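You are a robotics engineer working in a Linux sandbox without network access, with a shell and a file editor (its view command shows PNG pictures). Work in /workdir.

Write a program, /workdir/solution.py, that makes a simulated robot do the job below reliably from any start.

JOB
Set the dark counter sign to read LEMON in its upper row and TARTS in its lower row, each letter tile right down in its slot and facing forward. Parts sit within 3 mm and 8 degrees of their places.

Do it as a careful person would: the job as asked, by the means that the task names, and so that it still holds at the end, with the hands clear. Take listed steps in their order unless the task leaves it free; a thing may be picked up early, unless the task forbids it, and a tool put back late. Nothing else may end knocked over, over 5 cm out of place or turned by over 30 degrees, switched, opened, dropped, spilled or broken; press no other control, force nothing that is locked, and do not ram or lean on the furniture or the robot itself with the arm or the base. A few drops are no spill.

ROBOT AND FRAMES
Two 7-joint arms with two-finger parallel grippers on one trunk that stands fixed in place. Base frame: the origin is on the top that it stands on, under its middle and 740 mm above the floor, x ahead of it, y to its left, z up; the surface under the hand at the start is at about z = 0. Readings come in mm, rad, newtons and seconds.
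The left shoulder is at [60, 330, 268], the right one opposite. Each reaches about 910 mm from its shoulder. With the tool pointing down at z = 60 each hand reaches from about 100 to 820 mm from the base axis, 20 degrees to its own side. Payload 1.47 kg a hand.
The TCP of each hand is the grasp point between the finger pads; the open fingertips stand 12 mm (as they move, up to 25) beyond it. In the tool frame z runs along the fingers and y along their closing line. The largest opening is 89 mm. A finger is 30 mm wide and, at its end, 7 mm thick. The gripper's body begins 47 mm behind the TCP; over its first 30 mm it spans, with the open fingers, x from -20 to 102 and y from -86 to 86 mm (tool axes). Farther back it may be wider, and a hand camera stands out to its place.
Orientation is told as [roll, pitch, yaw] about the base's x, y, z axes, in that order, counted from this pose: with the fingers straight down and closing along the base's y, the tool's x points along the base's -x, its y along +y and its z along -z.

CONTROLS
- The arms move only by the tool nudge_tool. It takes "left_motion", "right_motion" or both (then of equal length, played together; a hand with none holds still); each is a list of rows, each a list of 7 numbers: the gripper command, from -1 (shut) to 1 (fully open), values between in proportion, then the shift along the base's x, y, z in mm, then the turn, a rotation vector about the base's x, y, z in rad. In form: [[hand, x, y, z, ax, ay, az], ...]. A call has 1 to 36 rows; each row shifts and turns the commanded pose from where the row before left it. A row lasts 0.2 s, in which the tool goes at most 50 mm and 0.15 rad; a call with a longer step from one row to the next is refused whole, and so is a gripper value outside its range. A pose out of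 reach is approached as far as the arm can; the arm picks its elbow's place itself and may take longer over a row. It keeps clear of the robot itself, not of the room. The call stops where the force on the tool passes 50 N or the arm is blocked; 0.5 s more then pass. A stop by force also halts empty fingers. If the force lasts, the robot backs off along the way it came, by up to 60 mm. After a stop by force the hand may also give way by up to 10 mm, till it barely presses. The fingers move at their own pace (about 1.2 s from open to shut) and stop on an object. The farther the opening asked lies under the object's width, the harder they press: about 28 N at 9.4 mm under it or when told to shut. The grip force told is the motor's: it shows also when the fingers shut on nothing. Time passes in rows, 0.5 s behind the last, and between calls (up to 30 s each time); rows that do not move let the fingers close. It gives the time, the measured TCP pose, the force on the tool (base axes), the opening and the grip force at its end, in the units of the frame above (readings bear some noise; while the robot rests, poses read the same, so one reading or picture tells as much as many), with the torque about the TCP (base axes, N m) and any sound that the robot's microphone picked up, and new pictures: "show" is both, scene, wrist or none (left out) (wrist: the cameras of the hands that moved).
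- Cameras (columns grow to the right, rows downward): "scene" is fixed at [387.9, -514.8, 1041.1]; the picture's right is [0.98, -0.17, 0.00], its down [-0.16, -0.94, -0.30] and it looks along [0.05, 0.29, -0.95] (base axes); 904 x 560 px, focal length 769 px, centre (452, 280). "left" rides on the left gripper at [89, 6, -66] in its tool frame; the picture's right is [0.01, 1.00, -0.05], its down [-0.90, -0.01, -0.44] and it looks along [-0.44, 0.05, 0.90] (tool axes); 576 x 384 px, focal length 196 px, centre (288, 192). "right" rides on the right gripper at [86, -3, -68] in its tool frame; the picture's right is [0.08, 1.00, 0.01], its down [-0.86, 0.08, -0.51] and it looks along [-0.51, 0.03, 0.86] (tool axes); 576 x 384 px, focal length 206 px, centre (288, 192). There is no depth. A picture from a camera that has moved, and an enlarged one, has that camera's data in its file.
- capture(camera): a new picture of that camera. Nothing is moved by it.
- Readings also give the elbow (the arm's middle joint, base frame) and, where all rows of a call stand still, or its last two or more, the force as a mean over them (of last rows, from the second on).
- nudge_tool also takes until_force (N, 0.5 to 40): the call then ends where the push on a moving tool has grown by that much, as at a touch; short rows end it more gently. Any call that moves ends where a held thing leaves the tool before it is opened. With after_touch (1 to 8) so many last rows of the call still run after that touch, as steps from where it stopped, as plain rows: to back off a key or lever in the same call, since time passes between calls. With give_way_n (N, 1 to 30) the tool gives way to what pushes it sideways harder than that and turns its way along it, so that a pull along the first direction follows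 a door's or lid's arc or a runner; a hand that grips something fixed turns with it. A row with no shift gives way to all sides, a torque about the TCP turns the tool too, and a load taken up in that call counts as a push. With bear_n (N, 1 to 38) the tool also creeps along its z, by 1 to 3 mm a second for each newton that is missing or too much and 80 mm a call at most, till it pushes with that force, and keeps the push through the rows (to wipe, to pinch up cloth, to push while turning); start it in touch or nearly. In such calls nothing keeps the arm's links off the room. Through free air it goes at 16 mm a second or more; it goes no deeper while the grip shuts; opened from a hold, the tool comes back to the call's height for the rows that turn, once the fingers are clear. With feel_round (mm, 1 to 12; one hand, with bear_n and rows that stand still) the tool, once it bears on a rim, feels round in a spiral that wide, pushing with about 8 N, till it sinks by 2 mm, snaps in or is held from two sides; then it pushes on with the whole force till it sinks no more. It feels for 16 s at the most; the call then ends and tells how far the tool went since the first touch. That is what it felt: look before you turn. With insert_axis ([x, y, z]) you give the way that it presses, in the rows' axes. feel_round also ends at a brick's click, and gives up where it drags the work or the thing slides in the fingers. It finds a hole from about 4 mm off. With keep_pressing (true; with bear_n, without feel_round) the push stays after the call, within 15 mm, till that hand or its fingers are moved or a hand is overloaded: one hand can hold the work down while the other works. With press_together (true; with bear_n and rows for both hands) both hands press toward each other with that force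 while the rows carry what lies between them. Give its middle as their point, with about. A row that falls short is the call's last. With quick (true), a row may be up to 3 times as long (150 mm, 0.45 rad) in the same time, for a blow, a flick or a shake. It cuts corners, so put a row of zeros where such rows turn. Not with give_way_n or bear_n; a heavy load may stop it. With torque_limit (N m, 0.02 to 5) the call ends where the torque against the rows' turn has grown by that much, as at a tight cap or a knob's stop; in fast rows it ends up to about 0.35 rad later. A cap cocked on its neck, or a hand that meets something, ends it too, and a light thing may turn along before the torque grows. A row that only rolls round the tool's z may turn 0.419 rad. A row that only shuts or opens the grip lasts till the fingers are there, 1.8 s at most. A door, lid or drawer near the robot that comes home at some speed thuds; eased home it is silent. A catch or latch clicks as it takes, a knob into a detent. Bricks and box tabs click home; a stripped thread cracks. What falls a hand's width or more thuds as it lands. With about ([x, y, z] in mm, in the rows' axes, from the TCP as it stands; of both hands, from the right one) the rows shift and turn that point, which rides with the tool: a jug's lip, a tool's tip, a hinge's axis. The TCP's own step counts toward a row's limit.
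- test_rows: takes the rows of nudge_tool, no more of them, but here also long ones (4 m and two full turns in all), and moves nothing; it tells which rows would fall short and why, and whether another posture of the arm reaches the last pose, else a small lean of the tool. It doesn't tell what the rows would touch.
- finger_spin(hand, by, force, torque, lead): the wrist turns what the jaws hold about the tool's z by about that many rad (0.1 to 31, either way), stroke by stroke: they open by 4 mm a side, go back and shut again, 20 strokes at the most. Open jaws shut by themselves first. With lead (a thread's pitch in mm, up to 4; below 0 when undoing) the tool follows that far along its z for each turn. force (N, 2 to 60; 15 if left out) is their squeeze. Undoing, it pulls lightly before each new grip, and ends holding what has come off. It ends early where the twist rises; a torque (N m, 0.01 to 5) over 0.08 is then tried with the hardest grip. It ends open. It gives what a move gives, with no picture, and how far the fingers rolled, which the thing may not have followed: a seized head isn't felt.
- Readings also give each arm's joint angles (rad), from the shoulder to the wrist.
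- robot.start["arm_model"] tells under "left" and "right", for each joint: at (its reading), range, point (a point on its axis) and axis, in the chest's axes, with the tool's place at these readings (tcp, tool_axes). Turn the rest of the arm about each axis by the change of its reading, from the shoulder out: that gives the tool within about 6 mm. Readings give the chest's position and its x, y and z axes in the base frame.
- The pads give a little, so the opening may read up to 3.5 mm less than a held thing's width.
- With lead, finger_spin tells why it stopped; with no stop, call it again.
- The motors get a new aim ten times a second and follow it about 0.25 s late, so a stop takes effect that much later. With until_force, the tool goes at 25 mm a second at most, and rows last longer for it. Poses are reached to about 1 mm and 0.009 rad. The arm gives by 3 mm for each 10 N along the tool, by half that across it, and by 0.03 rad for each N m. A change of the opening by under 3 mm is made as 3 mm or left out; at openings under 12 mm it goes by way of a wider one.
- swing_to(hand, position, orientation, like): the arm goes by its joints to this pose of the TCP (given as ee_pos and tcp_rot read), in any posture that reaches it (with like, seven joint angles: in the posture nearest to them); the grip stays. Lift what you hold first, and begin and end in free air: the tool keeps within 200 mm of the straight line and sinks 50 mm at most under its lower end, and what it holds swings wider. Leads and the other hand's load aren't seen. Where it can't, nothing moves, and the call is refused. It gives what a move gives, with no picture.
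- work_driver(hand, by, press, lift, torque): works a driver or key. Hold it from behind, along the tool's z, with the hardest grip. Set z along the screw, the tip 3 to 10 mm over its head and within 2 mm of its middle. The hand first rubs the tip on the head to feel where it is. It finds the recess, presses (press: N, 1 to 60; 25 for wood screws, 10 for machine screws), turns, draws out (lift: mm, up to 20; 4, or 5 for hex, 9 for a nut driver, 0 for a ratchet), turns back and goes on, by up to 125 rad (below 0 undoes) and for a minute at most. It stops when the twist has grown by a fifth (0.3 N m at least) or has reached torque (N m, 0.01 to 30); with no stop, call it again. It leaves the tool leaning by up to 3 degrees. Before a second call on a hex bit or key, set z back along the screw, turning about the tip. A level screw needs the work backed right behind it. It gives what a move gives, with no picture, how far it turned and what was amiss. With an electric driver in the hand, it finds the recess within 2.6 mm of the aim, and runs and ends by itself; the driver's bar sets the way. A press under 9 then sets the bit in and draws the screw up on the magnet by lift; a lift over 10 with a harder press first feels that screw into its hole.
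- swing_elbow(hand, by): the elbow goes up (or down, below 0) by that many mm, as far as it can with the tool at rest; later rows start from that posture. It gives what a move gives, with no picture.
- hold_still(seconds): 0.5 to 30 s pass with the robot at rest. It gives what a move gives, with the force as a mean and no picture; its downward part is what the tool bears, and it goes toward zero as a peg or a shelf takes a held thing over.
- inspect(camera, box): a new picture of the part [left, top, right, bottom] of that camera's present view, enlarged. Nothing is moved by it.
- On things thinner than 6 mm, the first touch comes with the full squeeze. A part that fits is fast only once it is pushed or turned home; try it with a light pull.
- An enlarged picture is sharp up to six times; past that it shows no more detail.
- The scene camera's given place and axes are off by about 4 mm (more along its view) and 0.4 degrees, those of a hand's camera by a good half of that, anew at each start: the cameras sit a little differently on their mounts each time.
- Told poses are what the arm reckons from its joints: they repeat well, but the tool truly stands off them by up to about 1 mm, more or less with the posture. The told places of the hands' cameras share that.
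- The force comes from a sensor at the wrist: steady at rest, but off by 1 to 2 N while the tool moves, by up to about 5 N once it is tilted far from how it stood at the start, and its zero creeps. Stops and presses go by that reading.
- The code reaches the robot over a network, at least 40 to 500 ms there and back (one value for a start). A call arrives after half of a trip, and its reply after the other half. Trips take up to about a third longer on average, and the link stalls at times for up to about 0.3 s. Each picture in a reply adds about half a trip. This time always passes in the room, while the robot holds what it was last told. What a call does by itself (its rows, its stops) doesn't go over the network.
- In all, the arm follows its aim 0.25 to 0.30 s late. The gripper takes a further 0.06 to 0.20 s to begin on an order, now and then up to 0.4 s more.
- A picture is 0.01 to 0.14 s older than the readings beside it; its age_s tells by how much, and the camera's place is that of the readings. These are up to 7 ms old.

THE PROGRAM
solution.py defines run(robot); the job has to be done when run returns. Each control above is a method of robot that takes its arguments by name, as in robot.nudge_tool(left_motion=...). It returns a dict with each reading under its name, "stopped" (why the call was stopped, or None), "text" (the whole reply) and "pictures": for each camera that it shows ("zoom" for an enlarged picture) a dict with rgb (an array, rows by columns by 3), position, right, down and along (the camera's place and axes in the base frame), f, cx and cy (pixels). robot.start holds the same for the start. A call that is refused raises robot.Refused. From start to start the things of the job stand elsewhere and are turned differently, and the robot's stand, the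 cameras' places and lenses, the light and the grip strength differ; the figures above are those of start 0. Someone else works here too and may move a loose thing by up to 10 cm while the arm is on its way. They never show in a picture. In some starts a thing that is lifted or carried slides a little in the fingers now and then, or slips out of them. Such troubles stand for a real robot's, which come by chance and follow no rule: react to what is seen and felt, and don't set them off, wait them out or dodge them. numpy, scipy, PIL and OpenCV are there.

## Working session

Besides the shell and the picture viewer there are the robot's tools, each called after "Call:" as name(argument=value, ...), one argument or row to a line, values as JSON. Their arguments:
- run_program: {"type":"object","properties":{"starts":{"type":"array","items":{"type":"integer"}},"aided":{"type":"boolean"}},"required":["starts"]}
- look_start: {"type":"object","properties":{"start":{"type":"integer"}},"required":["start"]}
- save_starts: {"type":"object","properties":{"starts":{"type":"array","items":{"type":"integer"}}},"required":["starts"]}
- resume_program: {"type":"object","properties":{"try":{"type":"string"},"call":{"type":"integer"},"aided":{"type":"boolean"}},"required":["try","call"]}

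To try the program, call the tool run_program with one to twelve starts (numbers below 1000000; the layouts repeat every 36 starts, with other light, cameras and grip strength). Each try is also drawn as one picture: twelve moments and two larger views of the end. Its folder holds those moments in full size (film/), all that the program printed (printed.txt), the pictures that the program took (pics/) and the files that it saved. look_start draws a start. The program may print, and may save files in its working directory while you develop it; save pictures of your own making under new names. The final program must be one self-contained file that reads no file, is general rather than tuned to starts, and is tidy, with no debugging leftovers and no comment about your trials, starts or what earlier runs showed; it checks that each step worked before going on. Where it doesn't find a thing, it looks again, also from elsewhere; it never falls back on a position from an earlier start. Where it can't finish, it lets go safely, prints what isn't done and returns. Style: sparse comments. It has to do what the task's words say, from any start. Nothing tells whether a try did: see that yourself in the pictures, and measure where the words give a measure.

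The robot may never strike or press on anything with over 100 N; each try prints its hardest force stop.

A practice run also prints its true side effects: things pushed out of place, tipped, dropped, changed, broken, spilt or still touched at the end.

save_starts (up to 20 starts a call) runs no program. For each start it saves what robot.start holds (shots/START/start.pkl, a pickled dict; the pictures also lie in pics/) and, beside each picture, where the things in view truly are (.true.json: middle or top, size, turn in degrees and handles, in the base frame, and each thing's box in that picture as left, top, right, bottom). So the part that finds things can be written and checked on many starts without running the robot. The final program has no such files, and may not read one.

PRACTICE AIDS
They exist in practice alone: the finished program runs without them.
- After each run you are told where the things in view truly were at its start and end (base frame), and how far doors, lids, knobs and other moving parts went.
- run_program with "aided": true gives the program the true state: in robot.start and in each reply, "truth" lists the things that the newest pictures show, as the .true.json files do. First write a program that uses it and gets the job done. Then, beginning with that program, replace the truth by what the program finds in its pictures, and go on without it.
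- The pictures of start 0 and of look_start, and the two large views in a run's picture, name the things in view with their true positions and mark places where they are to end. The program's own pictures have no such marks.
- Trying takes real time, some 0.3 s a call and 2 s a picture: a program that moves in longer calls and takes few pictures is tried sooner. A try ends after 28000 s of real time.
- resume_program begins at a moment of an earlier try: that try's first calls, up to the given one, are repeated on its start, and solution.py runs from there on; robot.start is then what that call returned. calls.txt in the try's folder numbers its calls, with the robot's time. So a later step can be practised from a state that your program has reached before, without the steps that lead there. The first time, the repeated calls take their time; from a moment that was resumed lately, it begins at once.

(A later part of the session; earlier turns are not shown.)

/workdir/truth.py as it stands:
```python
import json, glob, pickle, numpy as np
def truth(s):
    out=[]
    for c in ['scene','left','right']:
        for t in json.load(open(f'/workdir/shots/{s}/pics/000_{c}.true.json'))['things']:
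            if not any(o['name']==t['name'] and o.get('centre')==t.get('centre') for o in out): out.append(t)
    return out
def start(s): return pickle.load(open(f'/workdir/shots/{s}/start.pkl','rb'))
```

```bash
cd /workdir && cat src/e_things.py; cat lib.py
```

```text
# ---------------------------------------------------------------- the things on the counter

FLIP = frame(axes=turn(np.pi * Z))
# Turn and height of a tile's middle as it stands, lies on a face, lies on a side and stands on its head.
RESTS = ((np.eye(3), TILE_FOOT), (turn(-np.pi / 2 * X), TILE_HALF[1]), (turn(np.pi / 2 * Y), TILE_HALF[0]),
         (turn(np.pi * Y), TILE_HALF[2]))


def probes(points, counter=0.0, pale=0.0, wood=0.0, dark=0.0):
    """Points of a thing, with what each material seen there says for it."""
    return np.c_[points, np.tile([counter, pale, wood, dark], (len(points), 1)) / len(points)]


def ring(x, y, z):
    return np.vstack([grid(np.linspace(-x, x, 12), (-y, y), [z]), grid((-x, x), np.linspace(-y, y, 10), [z])])


class Tile:
    """Frame: the middle of the pale body, x to the reader's right, y to the back, z up from the tang."""
    edges = tile_edges()

    def __init__(self, pose, scale, seat=None):
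        self.pose, self.scale, self.seat = pose, scale, seat
        self.letter, self.back_known = None, False
        self.views, self.looks = [], 0
        self.tries, self.relays, self.attempts, self.proud = [], 0, 0, False

    def solids(self):
        half, tang = TILE_HALF * self.scale, TANG_HALF * self.scale
        return [box(self.pose, -half, half), box(self.pose @ frame(-Z * (half[2] + tang[2])), -tang, tang)]

    def bounds(self, margin):
        half = TILE_HALF * self.scale + margin
        return corners(box(self.pose, -half - 2 * TANG_HALF[2] * Z, half))

    def lies_level(self):
        return np.abs(self.pose[2, :3]).max() > 0.9999

    def freedom(self):
        return freedom(self, SLIDING if self.lies_level() else (5, 5, 5, 0.2, 0.2, 0.2))

    def face(self, side, across, up, standoff=0.0):
        """Points on the front (side -1) or the back (side 1), row by row as a reader sees them."""
        spots = grid(up, across)
        points = np.c_[-side * spots[:, 1], np.full(len(spots), side * (TILE_HALF[1] + standoff)), spots[:, 0]]
        return apply(self.pose, self.scale * points)

    def span(self, way):
        return self.scale * TILE_SPANS[np.abs(way @ self.pose[:3, :3]).argmax()]

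    def reseat(self):
        place = self.seat.pose
        self.pose = place if place[:3, 0] @ self.pose[:3, 0] > 0 else place @ FLIP

    def in_sign(self):
        return bool(self.seat) and self.seat.rack.columns == len(WORDS[0])

    def placed(self, pose):
        return Tile(pose, self.scale)

    def offset(self, pose):
        """How far a corner would move at most if the tile went to that pose."""
        return norm(self.placed(pose).bounds(0) - self.bounds(0)).max()

    def same_place(self, pose):
        turned = min(angle_between(self.pose, pose), angle_between(self.pose @ FLIP, pose))
        return norm(self.pose[:3, 3] - pose[:3, 3]) < 4 and turned < 0.2


class Rack:
    """The sign or a letter block. Frame: the middle of its foot, x to the reader's right, y to the back."""

    def __init__(self, scale, columns):
        self.pose, self.scale, self.columns = frame(), scale, columns
        self.edges = rack_edges(columns)
        self.end = columns * SLOT_PITCH / 2 + RACK_END

    def solids(self):
        (_, high), (_, low) = ROW_PLACES
        return [box(self.pose, *self.scale * np.array([(-self.end, front, 0), (self.end, RACK_HALF_DEPTH, top)]))
                for front, top in ((-RACK_HALF_DEPTH, low), (RACK_STEP, high))]

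    def bounds(self, margin):
        return np.vstack([corners((T, half + margin, 0)) for T, half, _ in self.solids()])

    def seats(self):
        return [Seat(self, row, column) for row in range(2) for column in range(self.columns)]

    def variants(self, rough):
        return [(rough, self.scale), (rough @ FLIP, self.scale)]

    def probes(self):
        across = np.linspace(8 - self.end, self.end - 8, 12)
        tops = np.vstack([grid(across, (-41, -8, 4), [23]), grid(across, (16, 41), [53])])
        colour = dict(dark=1, wood=-0.3) if self.columns == len(WORDS[0]) else dict(wood=1, dark=-0.1)
        return np.vstack([probes(tops, counter=-1, pale=0.3, **colour),
                          probes(ring(self.end + 12, RACK_HALF_DEPTH + 9, 11), counter=0.4)])


class Seat(namedtuple("Seat", "rack row column")):
    @property
    def pose(self):
        """Of a tile that sits right down in this slot and faces forward."""
        y, z = ROW_PLACES[self.row]
        x = (self.column - (self.rack.columns - 1) / 2) * SLOT_PITCH
        return self.rack.pose @ frame(self.rack.scale * np.array([x, y, z + TILE_FOOT - SLOT_DEPTH]))


class Card:
    """The printed card: a board with two dark bars that leans back over a flat foot."""
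    BOARD = frame((0, -75.7, 5.8), turn(-np.pi / 6 * X))
    PRINT = ((150.7, 0, 211.3), (128, 13, 44), (128, 98.5, 116))

    def __init__(self):
        self.pose, self.scale, rows = frame(), 1.0, []
        front = -self.BOARD[:3, 1]
        for x, low, high in self.PRINT:
            points = apply(self.BOARD, [(-x, 0, low), (x, 0, low), (x, 0, high), (-x, 0, high)])
            rows += [e for k in range(4) for e in edge(points[k - 1], points[k], front, front, piece=15)]
        foot = grid((-150.7, 150.7), (-73.5, 73.5), [4.5])[[0, 1, 3, 2]]
        self.edges = np.array(rows + [e for a, b in zip(foot, foot[1:]) for e in edge(a, b, Z, Z, piece=15)])

    def solids(self):
        board = self.pose @ frame(self.scale * self.BOARD[:3, 3], self.BOARD[:3, :3])
        parts = ((board, (-150, 0, 0), (150, 4, 212)), (self.pose, (-150, -73, -5), (150, 73, 4)),
                 (board, (-105, 0, 0), (105, 128, 203)))
        return [box(T, *self.scale * np.array([low, high])) for T, low, high in parts]

    def variants(self, rough):
        return [(rough @ frame(x * X), scale) for x, scale in grid((-16, 0, 16), (0.94, 1.0, 1.06))]

    def probes(self):
        across = np.linspace(-112, 112, 9)
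        bars, paper = (apply(self.BOARD, grid(across, [0], heights)) for heights in ((20, 36, 107), (55, 90, 130, 180)))
        return np.vstack([probes(bars, counter=-0.3, wood=0.5, dark=0.5), probes(paper, counter=-0.5, pale=0.5),
                          probes(grid(np.linspace(-130, 130, 9), (-60, 0, 60), [4]), counter=-1),
                          probes(ring(170, 90, 11), counter=0.4)])


# The tiles' typeface: 32 rows of 24 one-millimetre bits. The last four keep look-alikes from passing.
GLYPHS = {
    "L": "01e00003f00003f00003f00003f00003f00003f00003f00003f00003f00003f00003f00003f00003f00003f00003f000"
         "03f00003f00003f00003f00003f00003f00003f00003f00003f00003f00003ffc003ffc003ffc003ffc003ffc0007800",
    "E": "01ff8003ffc003ffc003ffc003ffc003ffc003f00003f00003f00003f00003f00003f00003f80003ffc003ffc003ffc0"
         "03ffc003ffc003f00003f00003f00003f00003f00003f00003f00003f80003ffc003ffc003ffe003ffc003ffc0007ac0",
    "M": "600000ff83ffff83ffffc3ffffc3ffffc3ffffc3ffffc3ffffc7ffffc7ffffc7ffffe7fffbe7fffbe7bff9e7bff9e79f"
         "f9ef9ff9efbff9ffbff9ff3ff8ff3ff8ff3ff8ff3ff8ff3ff8ff3ff8ff3ff8fe3ff87e3ff87e3ff87e3ff87e3f000002",
    "O": "00000000ff0001ff8003ffc007ffe007ffe007e7e007e7e007e7e00fe7e00fe7e00fe7e00fe7e00fe7e00fe7e00fe7e0"
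         "0fe7e00fe7e00fe7e00fe7e007e7e007e7e007c7e007e7e007e7e007e7e007ffe007ffe003ffc001ff8000ff00000000",
    "N": "0300000fe3f00fe3f00fe3f00fe3f00ff3f00ff3f00ff3f00ff3f00ff3f00ffbf00ffff00ffff00ffff00ffff00ffff0"
         "0fffe00ffff00fffe00fffe00fdfe00fcfe00fcff00fcff00fcfe00fcfe00fc7f00fc7e00fc7e00fc7f00fc7e0038180",
    "T": "00000007ffe007ffe007ffe007ffe007ffe000ff00007e00007e00007e00007e00007e00007e00007e00007e00007e00"
         "007e00007e00007e00007e00007e00007e00007e00007e00007e00007e00007e00007e00007e00007e00007e00000c00",
    "A": "00850001ff8001ff8003ffc003ffc003ffc003ffc003ffc003ffc003efc003e7c003e7c003e7c003e7e007e7e007e7e0"
         "07e7e007e7e007e7e007e7e007e7e007e7e007ffe007ffe00ffff00ffff00fe7f00fc3f00fc3f00fc3f00fc3f0038000",
    "R": "07fc0007ff800fffc00fffe00fffe00fffe00fe7e00fe7f00fe3f00fe3f00fe7f00fe7e00fffe00fffe00fffc00fff80"
         "0fffc00fefe00fe7e00fe7e00fe7e00fe7e00fe7e00fe7e00fe7e00fe7e00fe7e00fe7e00fe7e00fe7e007e7e003c040",
    "S": "00000000ff0001ff8003ffc007ffc007ffe007e7e007c7e007e7e007e00007f00007f80003fc0003fe0001ff0000ff80"
         "007fc0003fc0001fe0000fe007c7e007e7e007e7e007e7e007e7e007e7e007ffe007ffe003ffc001ff8000ff00000000",
    "C": "00000000ff0001ff8003ffc007ffe007ffe007e7e007e7e007c7e007c7e007c7e007e7e007e3e007e00007e00007e000"
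         "07e00007e00007e3e007e7e007e7e007e7e007e7e007e7e007e7e007e7e007ffe007ffe003ffc001ffc000ff00000000",
    "H": "07c1a00fc7f00fc7f00fc7f00fc7f00fc7f00fc7f00fc7f00fc7f00fc7f00fc7f00fe7f00ffff00ffff00ffff00ffff0"
         "0ffff00fe7f00fc7f00fc7f00fc7f00fc7f00fc7f00fc7f00fc7f00fc7f00fc7f00fc7f00fc7f00fc7f00fc3f0000000",
    "P": "00fc0007ff8007ffc007ffc007ffe00fffe007efe00fe7e00fe7e00fe7f007e7e007e7e007e7e007efe007ffe007ffe0"
         "07ffc007ff8007ff0007e00007e00007e00007e00007e00007e00007e00007e00007e00007e00007e00007c00007c000",
    "U": "00000007c3e00fc3e00fc3e007c3e007c3e007c3e007c3e007c3e007c3e007c3e007c3e007c3e007c3e007c3e007c3e0"
         "07c3e007c3e007c3e007c3e007c3e007c3e007c3e007c3e007e7e007e7e007ffe007ffe003ffc001ff8000ff00001800",
}


def face_ink(view, tile, side):
    """How dark each square millimetre of the tile's face is against the rest of it."""
    points = tile.face(side, np.arange(-13.75, 14, 0.5), np.arange(17.75, -18, -0.5))
    light = np.exp(sample(view.colours, view.project(points))[:, 2]).reshape(36, 2, 28, 2).mean((1, 3))
    return 1 - light / np.percentile(light, 85, axis=1, keepdims=True)


def read_face(view, tile, side):
    """The letter on this face, "" if it is blank, or None if that is unclear."""
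    ink = face_ink(view, tile, side)
    if np.mean(ink[4:-4, 6:-6] > 0.25) < 0.02:
        return ""
    return letter_of(ink)


def letter_of(ink):
    ink = np.pad(cv2.GaussianBlur(ink.astype(np.float32), (0, 0), 0.5), 2)
    misfits = []
    for letter, bits in GLYPHS.items():
        glyph = np.unpackbits(np.frombuffer(bytes.fromhex(bits), np.uint8)).reshape(32, 24).astype(np.float32)
        likeness = max(cv2.matchTemplate(ink, ndimage.gaussian_filter(glyph, blur, mode="constant"),
                                         cv2.TM_CCOEFF_NORMED).max() for blur in (0.7, 1.2))
        misfits.append((1 - likeness, letter))
    (best, letter), (second, _) = sorted(misfits)[:2]
    DEBUG.append((best, second))
    return letter if best < 0.15 and second > 1.6 * best else None


class Section:
    """What a picture says of the plane between the fingers, in which a held tile can shift and turn.

    Points of that plane are complex numbers x + iz in the tool's frame.
    """
    STEP, REACH = 0.3, 56.0

    def __init__(self, view, tool, tile, solids):
        self.tile, self.middle = tile, self.flat(tile.pose[:3, 3])
        eye, half = apply(inverse(tool), [view.eye])[0], tile.span(Y) / 2
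        self.eye = self.flat(eye)
        self.ahead, self.down = self.middle - self.eye, np.exp(1j * np.angle(self.flat(-tool[2, :3])))
        steps = np.arange(-self.REACH, self.REACH, self.STEP)
        spots = self.eye + self.ahead * np.exp((steps[::5, None] + 1j * steps) / abs(self.ahead))
        points = apply(tool, np.stack([spots.real, 0 * spots.real, spots.imag], -1))

        def planes(*ys):
            return np.array([points + y * tool[:3, 1] for y in ys])

        def seen(*ys):
            return view.contrasts(view.project(planes(*ys))).mean(0)

        strips = np.outer((-1, 1), np.linspace(0.3, 4.5, 7) if half < 10 else np.linspace(half - 4, half - 1.3, 7))
        colours = ndimage.gaussian_filter1d([seen(*ys) for ys in strips], 1.0, axis=2, order=1)
        sharp = norm(colours - ndimage.median_filter(colours, (1, 1, 13, 1))).min(0)
        self.creases, self.rims = self.crests(norm(colours).min(0), 0.002, 0.05), self.crests(sharp, 0.006, 0.06)
        self.marks = ndimage.maximum_filter1d(ramp(sharp, 0.008, 0.04), 7)
        self.marks += view.materials(planes(*strips[:, 3]))[..., COUNTER].mean(0)
        ys = np.arange(-1.35, 1.4, 0.15)
        slopes = [np.array([seen(s * half + y) for y in ys]) for s in (-1, 1)]
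        slopes = np.array([ndimage.uniform_filter1d(norm(c[2:] - c[:-2]), 5) for c in slopes])
        self.flanks = ((slopes / (slopes.max(1, keepdims=True) + 0.005)) ** 2).mean(0)[4:-4].max(0)
        covered = hidden(view.eye, points, [s for s in solids if distance_to([s], tool[:3, 3]) < 100], 1.0)
        self.flanks[covered | (spots.real < 18) & (spots.imag < tip_reach(2 * half) + 2)] = 0.6
        self.rims[covered], self.creases[covered], self.marks[covered] = 0.8, 0.5, 0

    @staticmethod
    def crests(slopes, faint, strong):
        top = ndimage.maximum_filter1d(slopes, 7)
        return np.sqrt(ramp(top, faint, strong)) * slopes / (top + 1e-6)

    @staticmethod
    def flat(point):
        return point[..., 0] + 1j * point[..., 2]

    def at(self, image, points):
        place = (np.log((points - self.eye) / self.ahead) * abs(self.ahead) + self.REACH * (1 + 1j)) / self.STEP
        return sample(image.astype(np.float32), np.stack([place.imag, place.real / 5], -1))

    def rate(self, shifts, angles):
        """How well the tile's three corners in sight, and the two sides between them, show after these slides."""
        arms = self.flat((self.tile.pose[:3, :3] * (TILE_HALF - 0.15 * TILE_ROUNDING) * self.tile.scale).T)
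        arms = np.exp(1j * angles)[:, None] * arms[np.abs(arms) > 2]
        middle = (self.middle + shifts)[:, None]
        arms = arms * np.sign(((self.eye - middle) / arms).real)
        near = middle + arms.sum(1, keepdims=True)
        ends = near - 2 * arms * (((self.eye - near) / arms[:, ::-1]).real > 0)
        lengths = abs(self.ahead) * np.abs(np.angle((ends - self.eye) / (near - self.eye))) + 1e-6
        inset = np.minimum(2.5 / lengths, 0.5)
        sides = near[..., None] + (ends - near)[..., None] * np.linspace(inset, 1 - inset, 16, axis=-1)
        crease = np.where(lengths.min(1) > 3, self.at(self.creases, near[:, 0]), 0.6)
        flanks = np.average(self.at(self.flanks, sides).mean(2), axis=1, weights=lengths)
        marks = np.sum(self.at(self.marks, sides).max(2) * (inset < 0.5), 1)
        return self.at(self.rims, ends).sum(1) + 0.7 * crease + 2 * flanks - 0.8 * marks

    def find_held(self):
        """The best rating and the tile's pose that has it; small and downward slides are the likelier."""
        across, along, angles = grid(np.arange(-22, 22.1, 0.55), np.arange(-22, 22.1, 2.2), np.arange(-0.6, 0.61, 0.04)).T
        shifts, random = (along + 1j * across) * self.ahead / abs(self.ahead), np.random.default_rng(0)
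        for size in (0.6, 0.3, 0.15, 0):
            ratings = self.rate(shifts, angles)
            sizes = np.abs(shifts) ** 2 - 0.7 * np.maximum((shifts / self.down).real, 0) ** 2 + (40 * angles) ** 2
            best = np.argsort(0.14 * np.log1p(sizes) - ratings)[:60]
            steps = size * random.normal(size=(3, 50, 60)) * (np.arange(50) > 0)[:, None]
            shifts, angles = (shifts[best] + steps[0] + 1j * steps[1]).ravel(), (angles[best] + steps[2] / 30).ravel()
        pose = self.tile.pose
        return ratings[best[0]], frame(pose[:3, 3] + shifts[0].real * X + shifts[0].imag * Z, turn(-angles[0] * Y) @ pose[:3, :3])

    def find_seated(self):
        """The best rating of a tile whose tang is in a slot, with its height and its lean there."""
        aside, heights, angles = grid((-0.4, 0, 0.4), np.arange(-1.5, 13, 0.25), np.arange(-0.2, 0.201, 0.01)).T
        ratings = self.rate(-self.down * (heights + 1j * (aside + 24 * angles)), angles)
        best = np.argmax(ratings - 0.05 * np.log1p(heights ** 2 + (30 * angles) ** 2))
        return ratings[best], heights[best], angles[best]
import glob
for _f in sorted(glob.glob('/workdir/src/*.py')): exec(compile(open(_f).read(),_f,'exec'))
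np.set_printoptions(precision=2,suppress=True,linewidth=170)
from truth import *
def loadlog(d):
    L=pickle.load(open(d+'/log.pkl','rb'))
    for _,_,o in L:
        if isinstance(o,dict):
            for p in o['pictures'].values(): p['rgb']=cv2.imdecode(p['rgb'],1)
    return L
_vi=View.__init__
def _vinit(s,c,p,*a): s.rgb=p['rgb']; _vi(s,c,p,*a)
View.__init__=_vinit
class Refused(Exception): pass
class Fake:
    Refused=Refused
    def __init__(s,st): s.start=st
def logviews(d,scene=None):
    scene=scene or Scene(); L=loadlog(d); rig=Rig(Fake(L[0][2]),scene); V=[]
    for i,(n,k,o) in enumerate(L):
        if not isinstance(o,dict): continue
        if 'left_ee_pos' in o: rig.now=o
        for c,p in o['pictures'].items():
            v=rig.view(k['camera'] if c=='zoom' else c,p,c=='zoom'); v.i=i; v.zoom=c=='zoom'; v.width=rig.width(v.camera.name) if v.camera.name!='scene' else 0; v.truth=o.get('truth'); V.append(v)
        if i==0 and scene.counter is None: scene.counter=Counter(V)
    return rig,V,L
def tilemont(ims,cols,out='view/a.png'):
    ims=list(ims)
    while len(ims)%cols: ims.append(0*ims[0])
    cv2.imwrite(out,np.vstack([np.hstack(ims[i:i+cols]) for i in range(0,len(ims),cols)])[...,::-1])
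def drawout(os,k=1):
    im=cv2.resize(os[0].view.rgb,None,fx=k,fy=k,interpolation=cv2.INTER_CUBIC)
    P=lambda p:tuple(np.rint(((p+.5)*k-.5)*16).astype(int))
    for o in os:
        a=o.view.project(o._placed(o.points-o.extents*.6)); b=o.view.project(o._placed(o.points+o.extents*.6))
        good=(o.weights>.1)&(abs(o.misses())<.2+2.5*o.spread()) if o.found is not None else np.ones(len(a),bool)
        for p,q,g in zip(a,b,good): cv2.line(im,P(p),P(q),(0,80,255) if g else (255,0,0),1,cv2.LINE_AA,4)
    return im
def logtruth(L):
    T=[]
    for _,_,o in L:
        for t in (o.get('truth') or []) if isinstance(o,dict) else []:
            if 'centre' in t and not any(u['name']==t['name'] and norm(np.subtract(u['centre'],t['centre']))<5 for u in T): T.append(t)
    return T
def matim(v):
    return (v._layers/255@np.array([(0,90,0),(255,255,255),(230,160,40),(150,30,30)])+(1-v.clear[...,None]/255)*(v.rgb*.5+(0,0,120))).clip(0,255).astype('u1')
def restore(d):
    S=pickle.load(open(d+'/scene.pkl','rb')); sc=Scene(); sc.counter=Counter.__new__(Counter); vars(sc.counter).update(S['counter'])
    rig,V,L=logviews(d,sc); sc.level,sc.scale,sc.measured=S['level'],S['scale'],True
    for h in HANDS: rig.cameras[h].error=S['errors'][h]
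    for h,g in S['grey'].items(): rig.cameras[h].to_grey=g
    first=min(v.i for v in V if v.zoom); sc.views=[v for v in V if v.i<first and v.camera.name!='scene']
    return sc,rig,V,L,S
def crops(views,p,r=70,n=6,size=250):
    p=np.array([p],float); vs=[v for v in views if v.within(v.project(p))[0]]; vs.sort(key=lambda v:-v.worth(p+grid((-20,0,20),(-20,0,20),[0])).mean()); a=[];b=[]
    for v in vs[:n]:
        k=size/(2*r*v.f/((p[0]-v.eye)@v.pose[:3,2])); c=v.project(p)[0]; M=np.array([[k,0,size/2-k*c[0]],[0,k,size/2-k*c[1]]])
        a.append(cv2.warpAffine(v.rgb,M,(size,size))); b.append(cv2.warpAffine(matim(v),M,(size,size)))
    pad=[np.zeros((size,size,3),'u1')]*(n-len(a)); return a+pad+b+pad
def full(d):
    sc,rig,V,L,S=restore(d)
    sc.sign,*sc.blocks=[Rack(sc.scale,4 if k else 5) for k in range(len(S['racks']))]
    for r,p in zip(sc.racks(),S['racks']): r.pose=p
    sc.card=Card(); sc.card.pose,sc.card.scale=S['card']
    for P,l,seat in S['tiles']:
        t=Tile(P,sc.scale,seat and Seat(sc.racks()[seat[0]],*seat[1:])); t.letter=l; sc.tiles.append(t)
        if t.seat: t.reseat()
    return sc,rig,V,L,S
_logs={}
def at(d,i,L=None):
    """scene, rig and the view of call i, as the program had them then"""
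    if d not in _logs: _logs.clear(); _logs[d]=loadlog(d),pickle.load(open(d+'/states.pkl','rb'))
    L,SS=_logs[d]; S=SS[min(k for k in SS if k>=i)]; i=min(i,len(L)-1)
    st=Setter.__new__(Setter); sc=st.scene=Scene(); sc.counter=Counter.__new__(Counter); vars(sc.counter).update(S['counter'])
    rig=st.rig=Rig(Fake(L[0][2]),sc); sc.level,sc.scale,sc.measured,sc.clutter=S['level'],S['scale'],True,S['clutter']
    st.scout=Scout.__new__(Scout); vars(st.scout).update(rig=rig,scene=sc,known=[],alarms=[]); st.planner=Planner(rig,sc)
    for h in HANDS: rig.cameras[h].error=S['errors'][h]; rig.held[h]=None if S['held'][h] is None else Tile(S['held'][h],sc.scale)
    for h,g in S['grey'].items(): rig.cameras[h].to_grey=g
    if S['racks']:
        sc.sign,*sc.blocks=[Rack(sc.scale,4 if k else 5) for k in range(len(S['racks']))]
        for r,p in zip(sc.racks(),S['racks']): r.pose=p
    if S['card']: sc.card=Card(); sc.card.pose,sc.card.scale=S['card']
    for P,l,seat in S['tiles']:
        t=Tile(P,sc.scale,seat and Seat(sc.racks()[seat[0]],*seat[1:])); t.letter=l; sc.tiles.append(t)
    def now(j): return next(o for n,k,o in L[j::-1] if isinstance(o,dict) and 'left_ee_pos' in o)
    def view(j):
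        n,k,o=L[j]; rig.now=now(j); v=rig.view(k['camera'],[*o['pictures'].values()][0],n=='inspect'); v.truth=o.get('truth'); v.i=j; rig.now=now(i); return v
    for h in HANDS:
        js=[j for j in range(i+1) if L[j][0]=='capture' and L[j][1]['camera']==h]
        if js: view(js[-1])
        for j in [j for j in range(i+1) if L[j][0]=='inspect' and L[j][1]['camera']==h][:6:2]: view(j)
    rig.now=now(i); st.view=view; st.L=L
    return st,sc,rig,(view(i) if L[i][0] in('capture','inspect') else None)
def survey_at(d,i):
    """scene with the wide views of the survey that ended at call i"""
    import re
    st,sc,rig,v=at(d,i+1); L=st.L
    t=[int(m) for m in re.findall(r'\[(\d+)\] Trying',open(d+'/out.txt').read()) if int(m)<i]
    sc.tiles,sc.blocks,sc.sign,sc.card=[],[],None,None
    sc.views=[]
    if not t:
        rig.now=L[0][2]; sc.views=[rig.view(h,L[0][2]['pictures'][h]) for h in HANDS]
    sc.views+=[st.view(j) for j in range(max(t,default=0)+1,i+1) if L[j][0]=='capture']
    return st,sc,rig
def yaw(T): return np.degrees(np.arctan2(T[1,0],T[0,0]))
def calib_at(d):
    import re
    i=int(re.search(r'\[(\d+)\] calibrated',open(d+'/out.txt').read())[1]); st,sc,rig,v=at(d,i); L=st.L; views,fingers=[],[]
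    for j in range(i+1):
        if L[j][0]=='inspect':
            v=st.view(j)
            if L[j-1][0]=='nudge_tool': fingers.append(Fingers(v,float(np.clip(L[j-1][2][v.camera.name+'_width'],0,89))))
            else: views.append(v)
    t=[t for t in logtruth(L[:100]) if t['name']=='counter sign'][0]
    return st,sc,rig,views,fingers,t
```

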